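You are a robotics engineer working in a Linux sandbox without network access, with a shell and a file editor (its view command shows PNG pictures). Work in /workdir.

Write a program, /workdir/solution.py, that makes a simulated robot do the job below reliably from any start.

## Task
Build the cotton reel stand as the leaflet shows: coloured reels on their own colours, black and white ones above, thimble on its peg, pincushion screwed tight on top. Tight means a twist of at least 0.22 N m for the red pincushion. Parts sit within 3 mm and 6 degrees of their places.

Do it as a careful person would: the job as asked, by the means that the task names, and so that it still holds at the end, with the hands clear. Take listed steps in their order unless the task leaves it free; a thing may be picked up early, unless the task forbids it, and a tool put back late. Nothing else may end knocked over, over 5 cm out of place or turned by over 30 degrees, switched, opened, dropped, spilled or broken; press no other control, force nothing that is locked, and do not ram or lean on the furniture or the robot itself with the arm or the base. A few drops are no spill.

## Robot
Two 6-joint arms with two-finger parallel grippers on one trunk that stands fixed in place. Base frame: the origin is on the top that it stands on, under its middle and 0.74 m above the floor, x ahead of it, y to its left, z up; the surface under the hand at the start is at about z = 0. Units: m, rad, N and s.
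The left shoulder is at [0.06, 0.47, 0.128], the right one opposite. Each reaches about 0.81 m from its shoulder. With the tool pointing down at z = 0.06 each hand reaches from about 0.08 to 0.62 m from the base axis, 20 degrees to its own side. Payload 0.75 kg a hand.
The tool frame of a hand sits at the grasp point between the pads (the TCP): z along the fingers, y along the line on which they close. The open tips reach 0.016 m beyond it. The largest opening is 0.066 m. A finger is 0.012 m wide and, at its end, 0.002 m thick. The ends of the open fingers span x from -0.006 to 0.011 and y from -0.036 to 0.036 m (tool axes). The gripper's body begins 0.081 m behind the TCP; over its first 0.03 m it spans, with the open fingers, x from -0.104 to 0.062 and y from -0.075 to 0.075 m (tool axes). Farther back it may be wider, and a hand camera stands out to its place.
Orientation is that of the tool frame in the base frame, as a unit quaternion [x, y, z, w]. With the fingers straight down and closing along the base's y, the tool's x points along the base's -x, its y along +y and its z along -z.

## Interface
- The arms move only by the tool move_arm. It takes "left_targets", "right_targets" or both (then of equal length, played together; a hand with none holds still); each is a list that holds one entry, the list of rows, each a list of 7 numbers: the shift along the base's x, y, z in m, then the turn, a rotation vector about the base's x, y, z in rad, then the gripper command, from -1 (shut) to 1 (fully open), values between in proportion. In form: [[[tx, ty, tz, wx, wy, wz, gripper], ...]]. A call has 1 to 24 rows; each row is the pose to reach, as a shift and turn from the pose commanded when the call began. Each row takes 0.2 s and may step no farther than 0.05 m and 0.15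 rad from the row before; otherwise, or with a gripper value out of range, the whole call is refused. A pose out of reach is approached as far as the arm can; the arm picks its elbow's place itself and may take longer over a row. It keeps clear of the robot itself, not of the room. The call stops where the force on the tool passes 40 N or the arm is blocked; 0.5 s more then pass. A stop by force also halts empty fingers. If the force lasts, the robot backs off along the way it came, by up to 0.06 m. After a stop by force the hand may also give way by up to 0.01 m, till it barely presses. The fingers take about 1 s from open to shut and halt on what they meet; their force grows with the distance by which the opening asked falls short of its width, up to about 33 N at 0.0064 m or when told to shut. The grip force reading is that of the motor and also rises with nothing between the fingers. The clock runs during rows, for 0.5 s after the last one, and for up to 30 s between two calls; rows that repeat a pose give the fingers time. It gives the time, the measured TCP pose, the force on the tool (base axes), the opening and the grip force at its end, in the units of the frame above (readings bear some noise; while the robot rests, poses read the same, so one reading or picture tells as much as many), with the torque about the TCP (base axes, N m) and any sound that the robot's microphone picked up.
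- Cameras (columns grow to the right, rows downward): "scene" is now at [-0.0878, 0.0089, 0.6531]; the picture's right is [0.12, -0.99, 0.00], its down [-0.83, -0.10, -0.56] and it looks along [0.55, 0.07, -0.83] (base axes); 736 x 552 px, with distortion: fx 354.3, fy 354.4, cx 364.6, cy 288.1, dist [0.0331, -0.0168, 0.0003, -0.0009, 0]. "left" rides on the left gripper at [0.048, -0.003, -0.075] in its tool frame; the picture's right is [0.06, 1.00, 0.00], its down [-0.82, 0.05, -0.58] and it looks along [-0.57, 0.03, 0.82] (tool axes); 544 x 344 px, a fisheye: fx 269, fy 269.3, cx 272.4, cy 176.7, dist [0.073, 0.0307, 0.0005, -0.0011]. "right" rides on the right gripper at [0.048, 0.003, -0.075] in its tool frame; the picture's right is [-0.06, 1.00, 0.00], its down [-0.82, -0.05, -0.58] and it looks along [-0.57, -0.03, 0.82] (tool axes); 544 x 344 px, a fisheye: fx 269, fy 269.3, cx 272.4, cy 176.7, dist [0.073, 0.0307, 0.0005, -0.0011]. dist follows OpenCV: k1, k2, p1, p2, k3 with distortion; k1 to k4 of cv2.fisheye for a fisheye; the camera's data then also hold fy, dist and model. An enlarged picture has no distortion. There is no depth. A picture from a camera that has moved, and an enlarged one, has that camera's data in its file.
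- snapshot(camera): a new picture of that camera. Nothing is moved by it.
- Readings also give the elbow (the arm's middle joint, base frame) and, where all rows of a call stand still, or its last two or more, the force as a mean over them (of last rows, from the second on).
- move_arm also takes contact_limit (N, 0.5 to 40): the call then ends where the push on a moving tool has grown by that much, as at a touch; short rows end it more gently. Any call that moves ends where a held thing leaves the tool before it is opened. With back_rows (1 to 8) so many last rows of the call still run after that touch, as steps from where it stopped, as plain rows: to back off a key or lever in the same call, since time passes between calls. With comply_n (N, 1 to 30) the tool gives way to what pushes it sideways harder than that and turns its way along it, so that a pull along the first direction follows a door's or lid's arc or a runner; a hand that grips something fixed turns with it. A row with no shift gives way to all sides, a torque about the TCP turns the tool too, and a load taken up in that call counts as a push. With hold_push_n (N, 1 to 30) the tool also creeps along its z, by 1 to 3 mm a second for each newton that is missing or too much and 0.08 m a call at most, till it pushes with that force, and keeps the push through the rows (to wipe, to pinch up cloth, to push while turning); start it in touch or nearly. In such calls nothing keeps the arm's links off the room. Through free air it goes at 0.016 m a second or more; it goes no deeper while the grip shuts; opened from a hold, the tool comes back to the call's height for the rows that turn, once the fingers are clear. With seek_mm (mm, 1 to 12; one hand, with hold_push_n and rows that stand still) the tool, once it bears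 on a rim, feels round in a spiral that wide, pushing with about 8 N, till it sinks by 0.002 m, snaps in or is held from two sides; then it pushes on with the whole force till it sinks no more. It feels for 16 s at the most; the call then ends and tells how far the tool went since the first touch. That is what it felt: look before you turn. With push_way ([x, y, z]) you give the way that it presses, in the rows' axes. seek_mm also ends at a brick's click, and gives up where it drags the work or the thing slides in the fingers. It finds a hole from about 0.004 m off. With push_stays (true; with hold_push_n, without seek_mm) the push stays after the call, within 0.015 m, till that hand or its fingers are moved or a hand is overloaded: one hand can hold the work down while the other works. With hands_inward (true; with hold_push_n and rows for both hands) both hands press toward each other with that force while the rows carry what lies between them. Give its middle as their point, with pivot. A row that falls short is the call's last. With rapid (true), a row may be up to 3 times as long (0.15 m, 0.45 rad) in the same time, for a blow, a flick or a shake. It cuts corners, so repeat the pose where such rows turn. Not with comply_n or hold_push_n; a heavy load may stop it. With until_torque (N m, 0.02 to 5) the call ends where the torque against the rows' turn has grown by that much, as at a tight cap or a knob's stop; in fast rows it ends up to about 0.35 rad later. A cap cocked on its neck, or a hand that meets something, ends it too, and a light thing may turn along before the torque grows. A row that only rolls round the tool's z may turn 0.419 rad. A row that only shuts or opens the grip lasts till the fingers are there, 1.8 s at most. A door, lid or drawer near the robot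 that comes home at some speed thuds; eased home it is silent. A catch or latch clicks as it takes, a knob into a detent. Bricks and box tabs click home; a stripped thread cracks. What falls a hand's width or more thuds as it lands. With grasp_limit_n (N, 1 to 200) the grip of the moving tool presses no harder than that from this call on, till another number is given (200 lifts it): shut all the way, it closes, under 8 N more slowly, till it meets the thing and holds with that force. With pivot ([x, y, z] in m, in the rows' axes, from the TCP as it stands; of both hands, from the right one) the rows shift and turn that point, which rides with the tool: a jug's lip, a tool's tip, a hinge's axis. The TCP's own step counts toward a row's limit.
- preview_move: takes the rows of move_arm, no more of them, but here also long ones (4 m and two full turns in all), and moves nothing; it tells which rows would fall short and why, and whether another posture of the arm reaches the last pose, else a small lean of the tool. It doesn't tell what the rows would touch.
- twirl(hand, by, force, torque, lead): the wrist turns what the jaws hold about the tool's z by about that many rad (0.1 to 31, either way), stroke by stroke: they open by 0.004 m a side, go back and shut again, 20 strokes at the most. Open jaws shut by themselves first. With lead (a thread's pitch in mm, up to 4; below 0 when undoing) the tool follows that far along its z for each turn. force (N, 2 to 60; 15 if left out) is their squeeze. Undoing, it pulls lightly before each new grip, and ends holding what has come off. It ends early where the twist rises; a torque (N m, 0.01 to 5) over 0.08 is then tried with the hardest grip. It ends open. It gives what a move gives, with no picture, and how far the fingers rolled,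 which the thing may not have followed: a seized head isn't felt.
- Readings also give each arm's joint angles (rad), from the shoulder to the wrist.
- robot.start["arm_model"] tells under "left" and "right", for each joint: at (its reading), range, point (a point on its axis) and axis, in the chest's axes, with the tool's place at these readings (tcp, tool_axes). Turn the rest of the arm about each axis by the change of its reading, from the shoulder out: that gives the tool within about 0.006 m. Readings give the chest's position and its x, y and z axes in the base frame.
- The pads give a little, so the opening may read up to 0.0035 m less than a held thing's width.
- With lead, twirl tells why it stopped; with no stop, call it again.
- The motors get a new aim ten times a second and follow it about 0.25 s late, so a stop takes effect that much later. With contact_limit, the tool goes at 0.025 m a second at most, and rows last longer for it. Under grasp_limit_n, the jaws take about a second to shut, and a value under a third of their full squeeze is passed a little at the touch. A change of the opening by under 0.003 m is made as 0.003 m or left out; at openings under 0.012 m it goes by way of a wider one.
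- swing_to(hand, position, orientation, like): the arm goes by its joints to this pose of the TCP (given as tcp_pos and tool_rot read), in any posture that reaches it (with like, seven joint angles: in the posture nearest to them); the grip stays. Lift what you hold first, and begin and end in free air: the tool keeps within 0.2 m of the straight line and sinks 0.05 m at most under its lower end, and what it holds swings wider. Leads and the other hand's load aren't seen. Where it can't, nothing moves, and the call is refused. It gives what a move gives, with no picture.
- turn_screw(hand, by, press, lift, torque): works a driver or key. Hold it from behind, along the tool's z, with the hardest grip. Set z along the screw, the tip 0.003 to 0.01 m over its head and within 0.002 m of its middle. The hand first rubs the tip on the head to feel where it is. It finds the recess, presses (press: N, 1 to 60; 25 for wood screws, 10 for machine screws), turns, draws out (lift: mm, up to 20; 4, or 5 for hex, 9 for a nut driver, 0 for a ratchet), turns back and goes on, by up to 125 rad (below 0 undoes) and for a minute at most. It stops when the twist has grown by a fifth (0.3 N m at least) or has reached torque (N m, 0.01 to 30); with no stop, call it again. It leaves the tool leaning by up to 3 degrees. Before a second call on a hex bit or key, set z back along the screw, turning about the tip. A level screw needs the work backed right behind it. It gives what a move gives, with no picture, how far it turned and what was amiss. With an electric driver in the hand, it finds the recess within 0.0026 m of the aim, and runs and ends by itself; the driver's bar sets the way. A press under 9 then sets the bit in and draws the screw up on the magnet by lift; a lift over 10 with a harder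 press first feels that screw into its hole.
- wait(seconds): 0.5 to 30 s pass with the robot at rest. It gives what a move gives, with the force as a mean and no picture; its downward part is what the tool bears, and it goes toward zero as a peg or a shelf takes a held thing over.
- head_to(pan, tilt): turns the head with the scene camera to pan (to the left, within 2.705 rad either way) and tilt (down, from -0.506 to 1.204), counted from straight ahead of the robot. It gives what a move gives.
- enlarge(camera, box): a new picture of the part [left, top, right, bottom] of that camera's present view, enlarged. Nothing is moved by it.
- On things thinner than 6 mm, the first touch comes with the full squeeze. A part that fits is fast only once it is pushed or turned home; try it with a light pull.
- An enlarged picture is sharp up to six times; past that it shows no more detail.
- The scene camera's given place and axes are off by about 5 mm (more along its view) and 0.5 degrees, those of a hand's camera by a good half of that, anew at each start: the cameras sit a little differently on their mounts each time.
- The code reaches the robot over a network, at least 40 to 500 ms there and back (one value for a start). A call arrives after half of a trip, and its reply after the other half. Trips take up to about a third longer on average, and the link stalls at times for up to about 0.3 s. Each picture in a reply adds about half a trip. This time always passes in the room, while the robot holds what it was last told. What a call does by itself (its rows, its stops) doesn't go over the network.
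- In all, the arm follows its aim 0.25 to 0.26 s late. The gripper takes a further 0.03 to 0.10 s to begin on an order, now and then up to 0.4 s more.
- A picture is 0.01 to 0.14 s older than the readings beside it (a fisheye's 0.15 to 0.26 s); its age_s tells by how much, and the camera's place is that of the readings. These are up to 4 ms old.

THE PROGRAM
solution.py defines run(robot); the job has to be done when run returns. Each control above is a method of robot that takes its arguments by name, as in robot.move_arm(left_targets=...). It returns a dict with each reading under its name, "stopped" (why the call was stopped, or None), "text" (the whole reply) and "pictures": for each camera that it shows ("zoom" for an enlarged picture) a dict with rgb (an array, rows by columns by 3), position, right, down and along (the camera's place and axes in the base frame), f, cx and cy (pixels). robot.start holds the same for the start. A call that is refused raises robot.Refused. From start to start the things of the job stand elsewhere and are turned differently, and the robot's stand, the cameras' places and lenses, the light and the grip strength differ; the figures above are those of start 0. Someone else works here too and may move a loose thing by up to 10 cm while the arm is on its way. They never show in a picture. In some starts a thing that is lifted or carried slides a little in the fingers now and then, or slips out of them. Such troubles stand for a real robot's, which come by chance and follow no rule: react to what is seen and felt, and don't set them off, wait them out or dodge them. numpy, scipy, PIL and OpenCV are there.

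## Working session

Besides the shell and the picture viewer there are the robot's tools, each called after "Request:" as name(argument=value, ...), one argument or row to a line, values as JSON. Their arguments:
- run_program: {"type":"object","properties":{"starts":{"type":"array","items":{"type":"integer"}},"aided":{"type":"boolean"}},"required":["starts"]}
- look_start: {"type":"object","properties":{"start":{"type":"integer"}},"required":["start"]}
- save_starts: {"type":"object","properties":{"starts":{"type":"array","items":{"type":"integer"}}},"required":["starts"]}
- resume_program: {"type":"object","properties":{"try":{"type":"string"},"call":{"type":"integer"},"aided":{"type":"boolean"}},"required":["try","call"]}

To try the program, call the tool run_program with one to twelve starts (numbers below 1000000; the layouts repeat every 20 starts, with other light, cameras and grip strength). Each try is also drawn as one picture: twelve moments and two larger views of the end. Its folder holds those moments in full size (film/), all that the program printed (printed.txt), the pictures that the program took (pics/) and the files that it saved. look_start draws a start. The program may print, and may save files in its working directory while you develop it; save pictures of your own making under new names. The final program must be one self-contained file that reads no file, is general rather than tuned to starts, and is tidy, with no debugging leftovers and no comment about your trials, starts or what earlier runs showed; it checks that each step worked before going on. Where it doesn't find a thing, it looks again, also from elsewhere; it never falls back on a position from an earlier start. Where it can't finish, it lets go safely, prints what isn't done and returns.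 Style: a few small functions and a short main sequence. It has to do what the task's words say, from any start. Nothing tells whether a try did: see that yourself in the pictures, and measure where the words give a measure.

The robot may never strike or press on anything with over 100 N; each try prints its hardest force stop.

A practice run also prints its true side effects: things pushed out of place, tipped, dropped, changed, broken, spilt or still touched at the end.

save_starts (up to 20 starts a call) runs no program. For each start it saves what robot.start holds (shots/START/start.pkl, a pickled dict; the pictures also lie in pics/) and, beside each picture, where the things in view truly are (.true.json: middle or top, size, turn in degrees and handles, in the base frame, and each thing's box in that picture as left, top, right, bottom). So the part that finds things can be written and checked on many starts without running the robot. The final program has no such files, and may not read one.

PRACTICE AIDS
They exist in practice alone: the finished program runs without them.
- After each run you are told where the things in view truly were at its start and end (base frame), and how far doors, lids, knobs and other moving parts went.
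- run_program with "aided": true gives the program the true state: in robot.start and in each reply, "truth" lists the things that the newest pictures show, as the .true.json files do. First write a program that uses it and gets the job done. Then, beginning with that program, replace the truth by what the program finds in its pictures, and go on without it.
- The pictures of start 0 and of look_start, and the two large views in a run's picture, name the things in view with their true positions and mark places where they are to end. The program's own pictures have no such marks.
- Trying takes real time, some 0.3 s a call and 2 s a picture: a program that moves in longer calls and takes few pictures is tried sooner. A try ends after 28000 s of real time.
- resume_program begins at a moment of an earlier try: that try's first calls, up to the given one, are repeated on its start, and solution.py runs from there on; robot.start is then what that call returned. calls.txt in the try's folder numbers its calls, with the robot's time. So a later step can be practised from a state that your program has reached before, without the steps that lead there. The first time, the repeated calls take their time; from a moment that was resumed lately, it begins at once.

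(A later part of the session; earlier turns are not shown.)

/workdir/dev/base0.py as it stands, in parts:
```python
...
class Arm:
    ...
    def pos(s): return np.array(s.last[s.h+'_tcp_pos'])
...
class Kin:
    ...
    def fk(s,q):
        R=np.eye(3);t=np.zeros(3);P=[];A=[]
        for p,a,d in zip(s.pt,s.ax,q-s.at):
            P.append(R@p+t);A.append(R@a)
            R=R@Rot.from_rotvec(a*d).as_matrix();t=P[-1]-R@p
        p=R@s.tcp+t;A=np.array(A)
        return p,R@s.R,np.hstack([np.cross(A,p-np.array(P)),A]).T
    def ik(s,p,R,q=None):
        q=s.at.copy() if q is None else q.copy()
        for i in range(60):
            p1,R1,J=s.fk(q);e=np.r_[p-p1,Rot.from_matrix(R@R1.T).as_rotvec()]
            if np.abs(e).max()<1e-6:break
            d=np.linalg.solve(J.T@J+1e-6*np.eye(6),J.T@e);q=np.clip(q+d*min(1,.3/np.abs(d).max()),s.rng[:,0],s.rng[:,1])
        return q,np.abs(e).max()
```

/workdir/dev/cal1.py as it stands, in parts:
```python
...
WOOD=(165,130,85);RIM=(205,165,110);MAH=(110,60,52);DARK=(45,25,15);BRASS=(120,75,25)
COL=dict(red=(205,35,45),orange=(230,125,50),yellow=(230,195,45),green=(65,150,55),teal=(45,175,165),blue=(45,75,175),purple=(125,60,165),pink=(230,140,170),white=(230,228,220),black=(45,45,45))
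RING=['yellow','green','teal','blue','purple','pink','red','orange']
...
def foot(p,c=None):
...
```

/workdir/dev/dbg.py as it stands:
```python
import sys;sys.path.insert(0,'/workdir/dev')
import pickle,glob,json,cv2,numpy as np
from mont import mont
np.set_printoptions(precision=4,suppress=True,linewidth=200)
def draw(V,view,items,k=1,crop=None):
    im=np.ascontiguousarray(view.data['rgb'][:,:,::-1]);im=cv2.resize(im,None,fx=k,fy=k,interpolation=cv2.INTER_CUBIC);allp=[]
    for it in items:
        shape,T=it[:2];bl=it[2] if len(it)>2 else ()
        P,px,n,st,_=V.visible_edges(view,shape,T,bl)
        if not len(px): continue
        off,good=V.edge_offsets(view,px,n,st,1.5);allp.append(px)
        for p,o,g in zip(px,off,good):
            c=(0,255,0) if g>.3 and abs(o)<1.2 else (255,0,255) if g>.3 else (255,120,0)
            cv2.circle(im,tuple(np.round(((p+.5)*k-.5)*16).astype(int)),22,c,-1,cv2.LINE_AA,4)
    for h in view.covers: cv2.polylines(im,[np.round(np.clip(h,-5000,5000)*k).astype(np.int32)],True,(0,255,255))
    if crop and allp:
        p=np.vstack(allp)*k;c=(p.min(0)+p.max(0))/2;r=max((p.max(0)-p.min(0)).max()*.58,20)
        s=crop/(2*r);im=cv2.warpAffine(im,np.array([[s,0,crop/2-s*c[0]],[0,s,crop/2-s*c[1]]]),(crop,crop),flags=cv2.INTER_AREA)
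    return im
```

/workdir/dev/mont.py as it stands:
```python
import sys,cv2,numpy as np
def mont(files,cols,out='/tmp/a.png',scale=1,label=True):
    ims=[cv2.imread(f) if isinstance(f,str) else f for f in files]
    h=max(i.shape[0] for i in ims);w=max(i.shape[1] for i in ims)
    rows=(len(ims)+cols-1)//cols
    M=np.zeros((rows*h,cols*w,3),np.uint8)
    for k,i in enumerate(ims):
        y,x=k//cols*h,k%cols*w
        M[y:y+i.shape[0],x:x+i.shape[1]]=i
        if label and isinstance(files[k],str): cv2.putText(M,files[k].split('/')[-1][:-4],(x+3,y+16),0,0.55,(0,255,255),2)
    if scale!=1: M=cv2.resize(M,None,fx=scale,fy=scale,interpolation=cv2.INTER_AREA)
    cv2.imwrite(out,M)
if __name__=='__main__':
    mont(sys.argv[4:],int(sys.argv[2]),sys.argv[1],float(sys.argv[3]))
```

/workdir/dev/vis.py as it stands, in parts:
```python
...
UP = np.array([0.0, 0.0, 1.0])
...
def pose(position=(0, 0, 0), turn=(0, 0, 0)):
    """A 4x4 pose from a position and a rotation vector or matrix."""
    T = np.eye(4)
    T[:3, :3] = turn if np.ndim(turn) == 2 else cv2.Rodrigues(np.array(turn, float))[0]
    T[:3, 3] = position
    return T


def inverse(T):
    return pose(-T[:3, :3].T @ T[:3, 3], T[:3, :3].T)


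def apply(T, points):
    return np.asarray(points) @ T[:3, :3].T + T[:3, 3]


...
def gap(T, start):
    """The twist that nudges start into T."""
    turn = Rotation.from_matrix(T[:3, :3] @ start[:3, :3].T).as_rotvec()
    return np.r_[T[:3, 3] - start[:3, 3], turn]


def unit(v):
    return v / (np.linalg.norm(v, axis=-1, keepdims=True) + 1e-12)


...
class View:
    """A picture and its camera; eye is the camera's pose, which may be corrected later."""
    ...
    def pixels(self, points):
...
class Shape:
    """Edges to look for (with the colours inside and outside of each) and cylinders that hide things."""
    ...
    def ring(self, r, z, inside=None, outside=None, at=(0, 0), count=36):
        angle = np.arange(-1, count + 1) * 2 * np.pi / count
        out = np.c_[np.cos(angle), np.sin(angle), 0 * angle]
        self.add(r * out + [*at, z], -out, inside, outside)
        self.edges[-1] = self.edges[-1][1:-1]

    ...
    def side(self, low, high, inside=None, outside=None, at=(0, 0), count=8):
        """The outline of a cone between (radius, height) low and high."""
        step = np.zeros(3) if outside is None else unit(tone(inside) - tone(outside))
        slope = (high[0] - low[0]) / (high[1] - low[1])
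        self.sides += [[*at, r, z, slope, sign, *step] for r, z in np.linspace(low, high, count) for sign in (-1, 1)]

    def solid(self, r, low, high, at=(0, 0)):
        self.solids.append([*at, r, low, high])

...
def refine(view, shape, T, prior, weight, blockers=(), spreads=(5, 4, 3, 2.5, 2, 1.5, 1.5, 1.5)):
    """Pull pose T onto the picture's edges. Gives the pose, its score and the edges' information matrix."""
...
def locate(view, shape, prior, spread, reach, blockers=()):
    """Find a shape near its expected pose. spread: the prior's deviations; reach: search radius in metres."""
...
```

View /tmp/a.png

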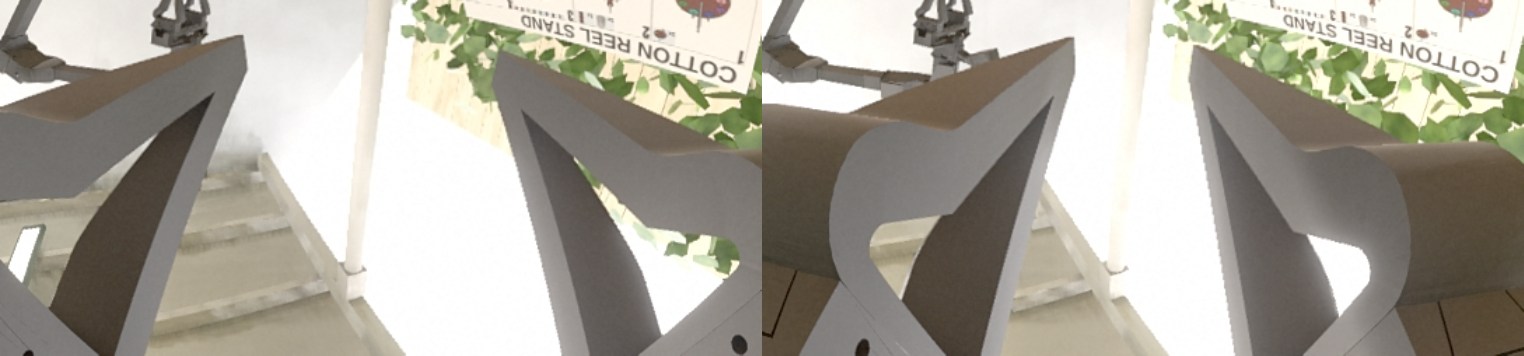

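Request:
run_program(
  starts=[7,3,10],
  aided=true,
)

```text
start 7: the program ran to its end; ended at 207 s after 216 calls; force stops 0; side effects: none; picture: runs/006_start7/film.png
truly, at the start (base frame, m): reel stand foot middle [0.273, 0.05, 0.087], turned -92.0 degrees; red cotton reel middle [0.221, 0.248, 0.021], turned -158.0 degrees; orange cotton reel middle [0.482, -0.337, 0.021], turned -90.0 degrees; yellow cotton reel middle [0.348, 0.316, 0.021], turned 137.0 degrees; green cotton reel middle [0.068, 0.136, 0.021], turned -49.0 degrees; teal cotton reel middle [0.466, -0.027, 0.021], turned 98.0 degrees; blue cotton reel middle [0.199, 0.434, 0.021], turned 49.0 degrees; purple cotton reel middle [0.45, 0.182, 0.021], turned -2.0 degrees; pink cotton reel middle [0.409, 0.338, 0.021], turned 17.0 degrees; white cotton reel middle [0.29, -0.156, 0.021], turned 69.0 degrees; black cotton reel middle [0.268, 0.44, 0.021], turned 115.0 degrees; white cotton reel middle [0.289, 0.256, 0.021], turned -96.0 degrees; black cotton reel middle [0.069, 0.203, 0.021], turned -162.0 degrees; silver thimble middle [0.48, 0.349, 0.012], turned 100.0 degrees; long turned pillar middle [0.361, -0.274, 0.034], turned -102.0 degrees; round tier middle [0.242, -0.362, 0.02], turned 112.0 degrees
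truly, at the end (base frame, m): reel stand foot middle [0.273, 0.05, 0.087], turned -92.0 degrees; red cotton reel middle [0.221, 0.248, 0.021], turned -158.0 degrees; orange cotton reel middle [0.482, -0.337, 0.021], turned -90.0 degrees; yellow cotton reel middle [0.348, 0.316, 0.021], turned 137.0 degrees; green cotton reel middle [0.068, 0.136, 0.021], turned -49.0 degrees; teal cotton reel middle [0.466, -0.027, 0.021], turned 98.0 degrees; blue cotton reel middle [0.199, 0.434, 0.021], turned 49.0 degrees; purple cotton reel middle [0.45, 0.182, 0.021], turned -2.0 degrees; pink cotton reel middle [0.409, 0.338, 0.021], turned 17.0 degrees; white cotton reel middle [0.29, -0.156, 0.021], turned 69.0 degrees; black cotton reel middle [0.268, 0.44, 0.021], turned 115.0 degrees; white cotton reel middle [0.289, 0.256, 0.021], turned -96.0 degrees; black cotton reel middle [0.069, 0.203, 0.021], turned -162.0 degrees; silver thimble middle [0.48, 0.349, 0.012], turned 100.0 degrees; long turned pillar middle [0.361, -0.274, 0.034], turned -102.0 degrees; round tier middle [0.242, -0.362, 0.02], turned 112.0 degrees

start 3: the program ran to its end; ended at 253 s after 216 calls; force stops 0; side effects: none; picture: runs/006_start3/film.png
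truly, at the start (base frame, m): reel stand foot middle [0.306, 0.0, 0.087], turned -90.0 degrees; red cotton reel middle [0.281, 0.175, 0.021], turned -171.0 degrees; orange cotton reel middle [0.364, -0.142, 0.021], turned -3.0 degrees; yellow cotton reel middle [0.422, 0.317, 0.021], turned 108.0 degrees; green cotton reel middle [0.312, 0.374, 0.021], turned -179.0 degrees; teal cotton reel middle [0.462, -0.118, 0.021], turned -52.0 degrees; blue cotton reel middle [0.131, -0.072, 0.021], turned 144.0 degrees; purple cotton reel middle [0.237, 0.403, 0.021], turned 77.0 degrees; pink cotton reel middle [0.107, 0.165, 0.021], turned -46.0 degrees; white cotton reel middle [0.478, 0.103, 0.021], turned -116.0 degrees; black cotton reel middle [0.196, 0.131, 0.021], turned 95.0 degrees; white cotton reel middle [0.107, 0.223, 0.021], turned -172.0 degrees; black cotton reel middle [0.111, 0.328, 0.021], turned 24.0 degrees; silver thimble middle [0.383, 0.164, 0.012], turned 108.0 degrees; long turned pillar middle [0.465, -0.317, 0.034], turned 87.0 degrees; round tier middle [0.182, -0.312, 0.02], turned -94.0 degrees
truly, at the end (base frame, m): reel stand foot middle [0.306, 0.0, 0.087], turned -90.0 degrees; red cotton reel middle [0.281, 0.175, 0.021], turned -171.0 degrees; orange cotton reel middle [0.364, -0.142, 0.021], turned -3.0 degrees; yellow cotton reel middle [0.422, 0.317, 0.021], turned 108.0 degrees; green cotton reel middle [0.312, 0.374, 0.021], turned -179.0 degrees; teal cotton reel middle [0.462, -0.118, 0.021], turned -52.0 degrees; blue cotton reel middle [0.131, -0.072, 0.021], turned 144.0 degrees; purple cotton reel middle [0.237, 0.403, 0.021], turned 77.0 degrees; pink cotton reel middle [0.107, 0.165, 0.021], turned -46.0 degrees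; white cotton reel middle [0.478, 0.103, 0.021], turned -116.0 degrees; black cotton reel middle [0.196, 0.131, 0.021], turned 95.0 degrees; white cotton reel middle [0.107, 0.223, 0.021], turned -172.0 degrees; black cotton reel middle [0.111, 0.328, 0.021], turned 24.0 degrees; silver thimble middle [0.383, 0.164, 0.012], turned 108.0 degrees; long turned pillar middle [0.465, -0.317, 0.034], turned 87.0 degrees; round tier middle [0.182, -0.312, 0.02], turned -94.0 degrees

start 10: the program ran to its end; ended at 201 s after 216 calls; force stops 0; side effects: none; picture: runs/006_start10/film.png
truly, at the start (base frame, m): reel stand foot middle [0.306, -0.1, 0.087], turned -90.0 degrees; red cotton reel middle [0.292, 0.071, 0.021], turned -29.0 degrees; orange cotton reel middle [0.394, -0.531, 0.021], turned 97.0 degrees; yellow cotton reel middle [0.087, 0.095, 0.021], turned 31.0 degrees; green cotton reel middle [0.44, 0.042, 0.021], turned -71.0 degrees; teal cotton reel middle [0.336, -0.307, 0.021], turned -122.0 degrees; blue cotton reel middle [0.469, -0.048, 0.021], turned 176.0 degrees; purple cotton reel middle [0.294, 0.16, 0.021], turned -78.0 degrees; pink cotton reel middle [0.556, 0.17, 0.021], turned 117.0 degrees; white cotton reel middle [0.452, -0.338, 0.021], turned -116.0 degrees; black cotton reel middle [0.296, 0.329, 0.021], turned -172.0 degrees; white cotton reel middle [0.474, 0.128, 0.021], turned -121.0 degrees; black cotton reel middle [0.513, 0.285, 0.021], turned -111.0 degrees; silver thimble middle [0.382, 0.294, 0.012], turned 160.0 degrees; long turned pillar middle [0.466, -0.222, 0.034], turned 103.0 degrees; round tier middle [0.251, -0.439, 0.02], turned 5.0 degrees
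truly, at the end (base frame, m): reel stand foot middle [0.306, -0.1, 0.087], turned -90.0 degrees; red cotton reel middle [0.292, 0.071, 0.021], turned -29.0 degrees; orange cotton reel middle [0.394, -0.531, 0.021], turned 97.0 degrees; yellow cotton reel middle [0.087, 0.095, 0.021], turned 31.0 degrees; green cotton reel middle [0.44, 0.042, 0.021], turned -71.0 degrees; teal cotton reel middle [0.336, -0.307, 0.021], turned -122.0 degrees; blue cotton reel middle [0.469, -0.048, 0.021], turned 176.0 degrees; purple cotton reel middle [0.294, 0.16, 0.021], turned -78.0 degrees; pink cotton reel middle [0.556, 0.17, 0.021], turned 117.0 degrees; white cotton reel middle [0.452, -0.338, 0.021], turned -116.0 degrees; black cotton reel middle [0.296, 0.329, 0.021], turned -172.0 degrees; white cotton reel middle [0.474, 0.128, 0.021], turned -121.0 degrees; black cotton reel middle [0.513, 0.285, 0.021], turned -111.0 degrees; silver thimble middle [0.382, 0.294, 0.012], turned 160.0 degrees; long turned pillar middle [0.466, -0.222, 0.034], turned 103.0 degrees; round tier middle [0.251, -0.439, 0.02], turned 5.0 degrees
```

```bash
ls /workdir/runs
```

```text
002_start7
003_start7
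004_start7
005_start7
006_start10
006_start3
006_start7
```

```bash
cd /workdir/dev; cat > cal2.py <<'E'
from cal1 import *
def foot2():
    s=Shape()
    for k,c in enumerate(RING):
        at=.075*np.array([np.cos(k*np.pi/4),np.sin(k*np.pi/4)])
        s.ring(.0186,.022,COL[c],MAH,at,28);s.solid(.003,.022,.05,at)
        s.side((.003,.024),(.003,.042),None,None,at,4)
    s.solid(.0045,0,.174);s.solid(.022,0,.03,(0,-.117));return s
out={}
for n in (7,3,10):
    st,log=pickle.load(open(f'/workdir/runs/006_start{n}/log.pkl','rb'))
    f=[t for t in st['truth'] if 'foot' in t['name']][0];y=np.radians(f['yaw'])
    F=pose(np.r_[np.array(f['centre'][:2])+.0195*np.array([-np.sin(y),np.cos(y)]),0],[0,0,y]);S=foot2();D=[]
    for h,p,R,r,pic in log:
        v=View(pic);T,s,I=locate(v,S,F,[.01]*3+[.06]*3,.04)
        T,s,I=refine(v,S,T,T,np.eye(6),spreads=(1.5,1.5))
        eye=F@inverse(T)@v.read
        D.append((h,p,R,{k:x for k,x in r.items() if k.startswith(h)},v.read,eye,s,I,T))
    print(n,np.sort([round(d[6],2) for d in D])[:10])
    out[n]=({k:x for k,x in st.items() if k!='pictures'},F,D)
pickle.dump(out,open('/tmp/kin.pkl','wb'))
E
python3 cal2.py 2>/dev/null; cat > cal3.py <<'E'
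from dbg import *
from vis import *
from base0 import Kin
out=pickle.load(open('/tmp/kin.pkl','rb'))
for n,(st,F,D) in out.items():
  for h in ('left','right'):
    K=Kin(st,h);E=[]
    for d in D:
        if d[0]!=h or d[6]<.4: continue
        r=d[3];tool=pose(r[h+'_tcp_pos'],Rotation.from_quat(r[h+'_tool_rot']).as_matrix())
        true=d[5]@inverse(d[4])@tool;g=gap(true,tool)
        q=np.array(r[h+'_joint angles'])[[0,1,3,4,5,6]];J=K.fk(q)[2]
        E.append(np.r_[g[:3]*1e3,np.degrees(g[3:]),np.linalg.solve(J,g)*1e3,q])
    E=np.array(E);print(n,h,len(E),'mean',E[:,:12].mean(0).round(1),'\n      sd',E[:,:12].std(0).round(1))
    if n==3 and h=='left':
        for e in E[:22]: print(e[:6].round(1),e[6:12].round().astype(int),e[12:].round(2))
E
python3 cal3.py
```

```text
7 [0.74 0.74 0.75 0.75 0.76 0.76 0.76 0.76 0.76 0.76]
3 [0.76 0.78 0.78 0.78 0.78 0.78 0.78 0.79 0.79 0.79]
10 [0.73 0.78 0.79 0.79 0.79 0.79 0.79 0.8  0.8  0.8 ]
7 left 38 mean [  3.1  -0.7   0.7  -0.7   1.3   1.8 -13.7   7.3  -9.3  22.5   4.8  16.3] 
      sd [ 1.5  2.   0.9  0.1  0.2  0.1  3.6  8.7 10.5  3.8  6.   6.1]
7 right 38 mean [ -0.1  -0.5   0.8  -0.1   0.7   1.1  -8.4   1.8  -6.2  21.6  12.2 -33.5] 
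      sd [1.4 0.5 0.9 0.4 0.4 0.2 3.8 3.3 5.  2.7 2.7 4.7]
3 left 38 mean [ -1.8   4.3   2.8  -1.1   2.6   0.4 -22.4 -13.    9.9  52.5   9.4 -13. ] 
      sd [1.6 1.1 1.7 0.5 0.4 0.5 4.4 2.  2.6 2.8 3.8 2.9]
[-3.2  6.1 -0.5 -0.3  2.9  1. ] [-19 -16  14  54   7 -13] [ 1.32  0.12  1.6  -0.23  1.23  0.89]
[-1.6  4.5  4.3 -1.5  2.5  0.2] [-27 -12   6  53  14 -16] [ 0.92  0.22  1.25  0.13  1.54 -0.65]
[-2.2  3.9  3.3 -1.2  2.6  0.1] [-22 -12   8  51  10 -13] [ 1.02  0.36  1.07  0.01  1.63 -0.02]
[-1.7  4.   3.4 -1.3  2.7  0.1] [-23 -11   6  53  12 -14] [ 1.    0.38  1.05  0.01  1.63 -0.02]
[-2.3  4.2  3.1 -1.3  2.6  0.1] [-22 -15  12  51   7 -13] [ 1.01  0.38  1.06  0.01  1.63 -0.02]
[-2.2  4.2  3.  -1.2  2.7  0.2] [-22 -13  11  52   9 -14] [1.03 0.38 1.08 0.01 1.62 0.  ]
[-2.4  3.9  3.  -1.2  2.6  0.2] [-21 -13  10  51   8 -12] [ 1.02  0.38  1.07  0.01  1.63 -0.01]
[-2.1  4.3  3.1 -1.3  2.7  0.2] [-23 -13  10  53  10 -14] [ 1.01  0.36  1.1   0.01  1.61 -0.02]
[-2.6  3.9  3.1 -1.3  2.5  0.1] [-21 -14  12  50   7 -12] [ 1.02  0.36  1.08  0.01  1.62 -0.01]
[-2.   4.   3.3 -1.2  2.7  0.1] [-22 -12   8  52  11 -13] [ 1.02  0.39  1.03  0.01  1.64 -0.  ]
[-2.3  4.   3.2 -1.2  2.6  0.2] [-21 -14  11  51   8 -12] [ 1.02  0.39  1.06  0.01  1.63 -0.01]
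[-2.3  4.   3.1 -1.2  2.6  0.1] [-21 -13  10  51   9 -12] [ 1.02  0.39  1.04  0.01  1.66 -0.01]
[-2.1  3.9  3.3 -1.3  2.6  0.2] [-22 -13   9  52   9 -12] [ 1.02  0.39  1.05  0.01  1.63 -0.01]
[-1.9  3.9  2.9 -1.2  2.7  0.2] [-23 -12   9  53   9 -14] [ 1.02  0.39  1.09  0.01  1.6  -0.01]
[-2.1  3.9  3.  -1.2  2.7  0.2] [-22 -12   9  52  10 -13] [ 1.02  0.39  1.07  0.01  1.62 -0.01]
[-3.3  4.4  2.6 -1.   2.8  0.4] [-22 -14   9  54  11 -13] [ 1.11  0.17  1.34 -0.04  1.47  0.21]
[ 2.6  5.2  7.  -2.2  1.6  1.4] [-33 -11   7  52  17 -16] [ 0.61  0.11  1.72  0.57  1.09 -1.28]
[-0.8  4.8  4.  -1.6  2.5 -0.1] [-27 -10   4  53  13 -18] [ 0.88  0.4   0.99  0.05  1.72 -0.7 ]
[ 1.2  4.9  5.7 -2.   2.   1.1] [-32 -11   6  53  16 -18] [ 0.71  0.1   1.65  0.38  1.13 -0.97]
[-2.9  5.7 -0.3 -0.2  3.   0.6] [-20 -15  11  55   8 -14] [ 1.36  0.17  1.45 -0.26  1.36  1.02]
[-2.4  3.4  2.4 -0.8  2.9  0.1] [-20 -11   8  53   9 -11] [ 1.19  0.43  0.99 -0.03  1.7   0.71]
[-2.5  3.4  2.6 -0.8  2.8  0. ] [-19 -11   8  52   9 -11] [ 1.18  0.44  0.96 -0.03  1.7   0.7 ]
3 right 38 mean [ -0.8   1.2   6.9   2.3   0.8   1.2 -15.8 -11.8   0.7  50.9  -1.6 -49.6] 
      sd [2.8 0.5 1.6 0.7 1.1 0.7 1.  1.7 4.9 3.4 4.4 1.7]
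10 left 38 mean [ -3.5  -1.1   0.8  -1.4   0.3   3.2  12.6  -5.6   9.3 -21.  -11.7  82.5] 
      sd [ 1.3  2.   0.9  0.7  0.7  0.4  5.1 11.5 14.8 10.5 10.  13.5]
10 right 38 mean [  1.3   1.1   2.3   1.3  -0.5  -1.   -4.6 -11.2   7.   13.3 -21.    4.8] 
      sd [2.3 1.6 0.5 0.5 0.4 0.5 5.  2.3 2.4 1.3 4.  3.1]
```

```bash
cd /workdir/dev; cat > cal4.py <<'E'
from dbg import *
from vis import *
from base0 import Kin
out=pickle.load(open('/tmp/kin.pkl','rb'))
def carry(P,X): return np.block([[np.eye(3),np.cross(np.eye(3),P)*-1*-1],[np.zeros((3,3)),np.eye(3)]])@X
def sk(v): return np.array([[0,-v[2],v[1]],[v[2],0,-v[0]],[-v[1],v[0],0]])
def feats(K,q,tool,F,eye,play):
    J=K.fk(q)[2];p=tool[:3,3];R=tool[:3,:3]
    mount=np.block([[R,0*R],[0*R,R]])
    world=np.block([[np.eye(3),-sk(p-F[:3,3])],[0*R,np.eye(3)]])
    scale=np.r_[eye[:3,3]-F[:3,3]-[0,0,.022],0,0,0][:,None]
    wr=p-R[:,2]*.1
    lever=lambda j,pt: -(J[:3,j]+np.cross(J[3:,j],pt-p))[2]
    w0=p-R[:,2]*.2
    g=np.c_[J[:,1]*lever(1,w0),J[:,1]*lever(1,wr),J[:,2]*lever(2,w0),J[:,2]*lever(2,wr),J[:,3]*lever(3,wr),J[:,4]*lever(4,wr)]
    return dict(off=J,mount=mount,world=world,scale=scale,grav=g,gain=J*(q-K.at),play=J*play,sin=np.c_[J*np.sin(q),J*np.cos(q)])
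for n,(st,F,D) in out.items():
  for h in ('left','right'):
    K=Kin(st,h);A=[];Y=[];qc=None
    for d in D:
        if d[0]!=h: continue
        r=d[3];tool=pose(r[h+'_tcp_pos'],Rotation.from_quat(r[h+'_tool_rot']).as_matrix())
        true=d[5]@inverse(d[4])@tool;Y.append(gap(true,tool))
        q=np.array(r[h+'_joint angles'])[[0,1,3,4,5,6]];qc=K.ik(d[1],d[2],q)[0]
        A.append((q,qc,tool,d[5]))
    dq=np.array([a[0]-a[1] for a in A]);dq-=(dq.max(0)+dq.min(0))/2
    A=[feats(K,a[0],a[2],F,a[3],np.tanh(x/.004)) for a,x in zip(A,dq)]
    Y=np.array(Y);W=np.array([1,1,1,.25,.25,.25])/.0004
    sig=dict(off=.03,mount=np.array([.003]*3+[.006]*3),world=np.array([.0005,.0005,.002,.0002,.0002,.006]),scale=.01,grav=.05,gain=.02,play=.005,sin=.02)
    for use in (['off','mount','world','scale'],['off','mount','world','scale','grav'],['off','mount','world','scale','grav','gain'],['off','mount','world','scale','grav','play']):
        X=np.array([np.hstack([a[k]*sig[k] for k in use]) for a in A]);Xw=(X*W[:,None]).reshape(-1,X.shape[2])
        c=np.linalg.solve(Xw.T@Xw+np.eye(X.shape[2]),Xw.T@(Y*W).ravel());e=Y-X@c
        i=0;par={}
        for k in use: m=A[0][k].shape[1];par[k]=(c[i:i+m]*sig[k]*1e3).round(1);i+=m
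        print(n,h,use[-1],'rms mm',(e[:,:3].std(0)*1e3).round(2),'deg',np.degrees(e[:,3:].std(0)).round(2),par[use[-1]] if use[-1]!='gain' else '',*( [par['scale'],par['mount'][:3]] if use[-1]=='grav' else []))
E
python3 cal4.py
```

```text
7 left scale rms mm [0.24 0.19 0.31] deg [0.05 0.05 0.02] [9.7]
7 left grav rms mm [0.24 0.19 0.31] deg [0.04 0.05 0.02] [-15.9  18.5  -1.3  -1.8   3.3  29.7] [9.3] [-1.1  2.5  3.9]
7 left gain rms mm [0.24 0.19 0.3 ] deg [0.04 0.04 0.03] 
7 left play rms mm [0.22 0.2  0.28] deg [0.04 0.04 0.02] [-0.2  0.3  0.4  0.6  1.   0.3]
7 right scale rms mm [0.24 0.19 0.33] deg [0.05 0.03 0.03] [12.9]
7 right grav rms mm [0.23 0.18 0.3 ] deg [0.05 0.03 0.03] [ 19.2 -20.3 -16.  -26.7 -16.8   0.5] [14.] [-3.4  1.6  4. ]
7 right gain rms mm [0.25 0.18 0.27] deg [0.05 0.03 0.03] 
7 right play rms mm [0.24 0.19 0.28] deg [0.05 0.03 0.03] [-0.4 -0.1 -0.1  0.3 -0.2 -0.3]
3 left scale rms mm [0.23 0.16 0.29] deg [0.04 0.04 0.02] [10.9]
3 left grav rms mm [0.23 0.18 0.27] deg [0.04 0.04 0.02] [ -4.    7.5  34.2 -25.8  -8.2  51.3] [11.2] [ 0.4 -1.1  0.1]
3 left gain rms mm [0.26 0.15 0.25] deg [0.03 0.04 0.02] 
3 left play rms mm [0.21 0.19 0.25] deg [0.04 0.05 0.02] [-0.2  0.1  0.3  0.4  0.3 -0.1]
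3 right scale rms mm [0.3  0.21 0.43] deg [0.04 0.07 0.02] [14.9]
3 right grav rms mm [0.21 0.24 0.26] deg [0.04 0.05 0.02] [  21.2  -16.1  -45.5 -101.4   -3.4   55.1] [10.3] [-0.9  0.3  1.6]
3 right gain rms mm [0.19 0.25 0.24] deg [0.04 0.05 0.02] 
3 right play rms mm [0.21 0.24 0.26] deg [0.04 0.05 0.02] [ 0.1  0.  -0.3  0.5 -0.3  0.2]
10 left scale rms mm [0.26 0.15 0.77] deg [0.08 0.06 0.03] [12.8]
10 left grav rms mm [0.25 0.2  0.71] deg [0.07 0.05 0.03] [-63.5  94.1  -7.6  -1.7 -40.4  64.1] [9.5] [-0.5 -2.  -0.8]
10 left gain rms mm [0.23 0.19 0.69] deg [0.06 0.04 0.02] 
10 left play rms mm [0.29 0.24 0.47] deg [0.07 0.04 0.03] [ 0.4 -0.1  2.1  0.3  1.4  0.1]
10 right scale rms mm [0.16 0.19 0.24] deg [0.03 0.03 0.02] [15.3]
10 right grav rms mm [0.15 0.21 0.2 ] deg [0.04 0.03 0.02] [-20.   30.7  38.  -12.6  19.2   2.5] [14.4] [-1.2 -1.9  2.5]
10 right gain rms mm [0.16 0.19 0.16] deg [0.03 0.03 0.02] 
10 right play rms mm [0.15 0.21 0.19] deg [0.04 0.03 0.02] [ 0.1  0.3  0.2 -0.1  0.1  0.9]
```

```bash
cd /workdir
cd dev; cat > kin.py <<'E'
from vis import *

JOINTS = [0, 1, 3, 4, 5, 6]


def cross_matrix(v):
    return np.array([[0, -v[2], v[1]], [v[2], 0, -v[0]], [-v[1], v[0], 0]])


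class Chain:
    """An arm's kinematics, from the robot's own model."""

    def __init__(self, start, hand):
        model, chest = start['arm_model'][hand], np.array(start['chest position'])
        self.home = np.array(model['at'])[JOINTS]
        self.limits = np.array(model['range'])[JOINTS]
        self.points = np.array(model['point'])[JOINTS] + chest
        self.axes = unit(np.array(model['axis'])[JOINTS])
        self.tool = pose(model['tcp'] + chest, Rotation.from_matrix(np.transpose(model['tool_axes'])).as_matrix())

    def links(self, q):
        """The tool's pose, and each joint's place and axis."""
        R, shift, points, axes = np.eye(3), np.zeros(3), np.zeros((6, 3)), np.zeros((6, 3))
        for j, angle in enumerate(q - self.home):
            points[j], axes[j] = R @ self.points[j] + shift, R @ self.axes[j]
            R = R @ cv2.Rodrigues(self.axes[j] * angle)[0]
            shift = points[j] - R @ self.points[j]
        return pose(shift, R) @ self.tool, points, axes

    def forward(self, q):
        return self.links(q)[0]

    def jacobian(self, q, about=None):
        T, points, axes = self.links(q)
        return np.c_[np.cross(axes, (T[:3, 3] if about is None else about) - points), axes].T


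class Calibration:
    """Kalman filter for the errors of a camera's mount and of the arm that carries it, if any."""

    def __init__(self, chain=None):
        self.chain = chain
        mount, joints, sag, base = [0.003] * 3 + [0.007] * 3, [0.02] * 3 + [0.05] * 3, [0.02] * 3, [0.008, 0.008, 0.001]
        self.cover = np.diag(np.square(mount + joints + sag + base if chain else [0.006] * 3 + [0.01] * 3))
        self.state = np.zeros(len(self.cover))

    def sag_terms(self, q):
        """How the hand's weight bends the shoulder, elbow and wrist."""
        T = self.chain.forward(q)
        return np.diag(self.chain.jacobian(q, apply(T, [0, 0, -0.15]))[2])[:, [1, 2, 4]]

    def offsets(self, q):
        return self.state[6:12] + self.sag_terms(q) @ self.state[12:15]

    def correction(self, q):
        """Turns a pose as it is read into the true one."""
        return pose(self.state[15:]) @ self.chain.forward(q + self.offsets(q)) @ inverse(self.chain.forward(q))

    def eye(self, view):
        eye = view.read @ pose(self.state[:3], self.state[3:6])
        return self.correction(view.joints) @ eye if self.chain else eye

    def slopes(self, view, about):
        R, none = view.eye[:3, :3], np.zeros((3, 3))
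        mount = np.block([[R, cross_matrix(view.eye[:3, 3] - about) @ R], [none, R]])
        if not self.chain:
            return mount
        J = self.chain.jacobian(view.joints + self.offsets(view.joints), about)
        return np.c_[mount, J, J @ self.sag_terms(view.joints), np.eye(6, 3)]

    def noise(self, view, about):
        lever = np.block([[np.eye(3), cross_matrix(view.eye[:3, 3] - about)], [np.zeros((3, 3)), np.eye(3)]])
        return lever @ np.diag(np.square([0.0003] * 3 + [0.001] * 3)) @ lever.T

    def update(self, view, seen, known, information):
        """Take in that a thing known to be at one pose was seen at another."""
        found, before, about = known @ inverse(seen) @ view.eye, self.state, known[:3, 3]
        noise = np.linalg.inv(information + 1e-2 * np.eye(6)) + self.noise(view, about)
        for _ in range(3):
            H = self.slopes(view, about)
            gain = self.cover @ H.T @ np.linalg.inv(H @ self.cover @ H.T + noise)
            miss = gap(found @ inverse(view.eye) @ known, known)
            self.state = before + gain @ (miss + H @ (self.state - before))
            view.eye = self.eye(view)
        self.cover = self.cover - gain @ H @ self.cover
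E
cat > cal5.py <<'E'
from cal1 import *
from kin import *
def foot2():
    s=Shape()
    for k,c in enumerate(RING):
        at=.074*np.array([np.cos(k*np.pi/4),np.sin(k*np.pi/4)])
        s.ring(.0184,.022,COL[c],MAH,at,28);s.solid(.003,.022,.05,at)
        s.side((.003,.024),(.003,.042),None,None,at,4)
    s.solid(.0045,0,.174);s.solid(.022,0,.03,(0,-.117));return s
st,log=pickle.load(open(f'/workdir/runs/006_start7/log.pkl','rb'))
F=pose([.2925,.0493,0],[0,0,np.radians(-91.8)]);S=foot2()
cal={h:Calibration(Chain(st,h)) for h in ('left','right')};cal['scene']=Calibration();inn=[];fk=[]
for i,(h,p,R,r,pic) in enumerate(log):
    v=View(pic);v.joints=np.array(r[h+'_joint angles'])[JOINTS];v.eye=cal[h].eye(v)
    T,s,I=locate(v,S,F,[.01]*3+[.06]*3,.04 if i%38<2 else .006)
    inn.append(np.linalg.norm(apply(F@inverse(T),r[h+'_tcp_pos'])-r[h+'_tcp_pos'])*1e3);cal[h].update(v,T,F,I)
    fk.append(cal[h].chain.forward(v.joints)[:3,3]-r[h+'_tcp_pos'])
print(np.round(inn,1));print('fk',np.mean(fk,0),np.std(fk,0))
for h in ('left','right'): print(cal[h].state*1e3,np.sqrt(np.diag(cal[h].cover))[:3]*1e3)
st5,log=pickle.load(open(f'/workdir/runs/005_start7/log.pkl','rb'))
v=View(log[9][3]);T,s,I=locate(v,S,F,[.01]*3+[.03]*3,.02);cal['scene'].update(v,T,F,I);print(cal['scene'].state)
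views=[]
for tag,h,r,pic in log:
    v=View(pic)
    if r: v.joints=np.array(r[h+'_joint angles'])[JOINTS];v.r=r
    v.eye=cal[h].eye(v);v.h=h;views.append((tag,v))
pickle.dump((views,F,cal),open('/tmp/views.pkl','wb'))
E
python3 cal5.py 2>/dev/null; cat > cal6.py <<'E'
from cal1 import *
from kin import *
views,F,cal=pickle.load(open('/tmp/views.pkl','rb'))
def top(r,z,i,o,hole=None):
    s=Shape();s.ring(r,z,i,o)
    if hole: s.ring(hole,z,DARK,i,count=20)
    return s
sc=[v for t,v in views if t=='foot'][0]
def back(u,v,z):
    d=sc.read[:3,:3]@[(u-366.5)/331.,(v-283)/331,1];return sc.read[:3,3]+d*(z-sc.read[2,3])/d[2]
ims=[];POS={}
for n,zt,S in [('short',.044,top(.013,0,MAH,None,.0055)),('long',.068,top(.013,0,MAH,None,.0055)),('washer',.009,top(.015,0,(240,200,90),WOOD,.003)),('thimble',.024,top(.005,0,(220,220,220),(120,110,100))),('tier',.028,top(.013,0,None,None)),('cushion',.015,top(.022,0,(130,25,50),(90,55,25)))]:
    vs=[v for t,v in views if t==n and 'model' not in v.data]
    p=np.r_[vs[1].r[vs[1].h+'_tcp_pos'][:2],zt];rays=[]
    for v in vs:
        T,s,I=locate(v,S,pose(p),[.01]*3+[.001]*3,.012);rays.append((v.eye[:3,3],unit(T[:3,3]-v.eye[:3,3]),s))
    A=sum(np.eye(3)-np.outer(d,d) for o,d,s in rays);b=sum((np.eye(3)-np.outer(d,d))@o for o,d,s in rays);c=np.linalg.solve(A,b)
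    print(n,c*1e3,[(round(s,2),round(np.linalg.norm(np.cross(c-o,d))*1e3,2)) for o,d,s in rays]);POS[n]=c
def unwrap(v,c,R=.03,z0=-.012,z1=.078,k=7):
    d=unit((c-v.eye[:3,3])*[1,1,0]);e=np.cross(d,UP)
    r,z=np.meshgrid(np.arange(-R,R,1e-3/k),np.arange(z1,z0,-1e-3/k))
    px=v.pixels(c*[1,1,0]+r[...,None]*e+z[...,None]*UP).astype(np.float32)
    im=cv2.remap(np.ascontiguousarray(v.data['rgb'][:,:,::-1]),px,None,cv2.INTER_CUBIC);im=(255*(im/255.)**.75).astype(np.uint8)
    for zz in np.arange(np.ceil(z0*200)/200,z1,.005):
        y=int(round((z1-zz)*1e3*k));cv2.putText(im,str(int(round(zz*1e3))),(0,y+4),0,.35,(255,255,255))
        for rr in np.arange(-.02,.0201,.005): cv2.circle(im,(int(round((rr+R)*1e3*k)),y),1,(0,255,0) if rr else (255,255,0),-1)
    return im
for n in ('short','long','washer','thimble','cushion'):
    ims.append(unwrap([v for t,v in views if t==n and 'model' not in v.data][2],POS[n],.025))
mont(ims,5);pickle.dump(POS,open('/tmp/pos.pkl','wb'))
v=[v for t,v in views if t=='rod'][0]
vf=[v for t,v in views if t=='foot' and 'model' not in v.data]
mont([unwrap(v,F[:3,3],.015,.11,.19),unwrap(vf[1],apply(F,[-.074,0,0]),.02,.0,.08),unwrap(vf[0],apply(F,[0,-.119,0]),.03,-.02,.06),unwrap([v for t,v in views if t=='tier' and 'model' not in v.data][2],POS['tier'],.03,-.015,.065)],4,'/tmp/b.png')
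E
python3 cal6.py 2>/dev/null
```

```text
[5.2 3.7 1.2 1.  0.8 0.6 0.8 0.3 0.7 0.3 0.7 1.6 0.4 0.1 0.4 0.5 0.7 0.3 0.4 0.3 0.6 0.2 0.2 0.2 0.2 0.3 0.2 0.5 0.4 0.2 0.4 0.2 0.1 0.6 0.3 0.4 0.3 0.1 5.4 7.8 0.6 0.3 0.3 0.3 0.4 0.4 0.2 0.2 0.2
 0.3 0.3 0.2 0.1 1.2 0.6 1.3 1.2 1.4 0.5 0.6 0.7 0.6 0.4 0.7 0.6 0.4 0.5 0.5 0.5 0.4 0.4 0.4 0.4 1.2 0.3 0.8]
fk [ 0.0002 -0.0002  0.0001] [0.0003 0.0003 0.0003]
[ 2.5916 -0.6658  4.3983 -0.2668  0.0514 -1.9438 -3.9351  1.4967 -4.0976 20.2063  3.3515 27.9065 -0.1917 -2.0684  0.2727  1.3658  0.6593  0.0399] [0.6739 0.5253 0.6163]
[  2.0056   0.6414   5.4432   1.9761   2.0159   0.3279  -1.1216  -3.5636   0.2286  17.3645   9.9586 -26.9008  -2.7482   2.9178   1.1773   4.052   -2.7825  -0.33  ] [0.6493 0.6915 0.5618]
[-0.0017 -0.0032  0.0081  0.0008 -0.0027  0.0011]
short [300.4563 -93.5465  39.9535] [(np.float64(0.48), np.float64(0.66)), (np.float64(0.34), np.float64(0.26)), (np.float64(0.48), np.float64(0.47))]
long [ 361.4665 -274.4194   68.9098] [(np.float64(0.36), np.float64(1.54)), (np.float64(0.34), np.float64(0.78)), (np.float64(0.43), np.float64(0.9))]
washer [383.2181 203.042    9.014 ] [(np.float64(0.24), np.float64(0.68)), (np.float64(0.33), np.float64(0.26)), (np.float64(0.31), np.float64(0.43))]
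thimble [479.6973 348.1564  23.2379] [(np.float64(0.33), np.float64(0.53)), (np.float64(0.76), np.float64(0.58)), (np.float64(0.6), np.float64(0.07))]
tier [ 243.2006 -362.5316   24.2133] [(np.float64(0.38), np.float64(1.84)), (np.float64(0.33), np.float64(1.17)), (np.float64(0.33), np.float64(0.96))]
cushion [ 444.755 -126.189   23.115] [(np.float64(0.3), np.float64(3.54)), (np.float64(0.32), np.float64(3.36)), (np.float64(0.16), np.float64(4.31))]
```

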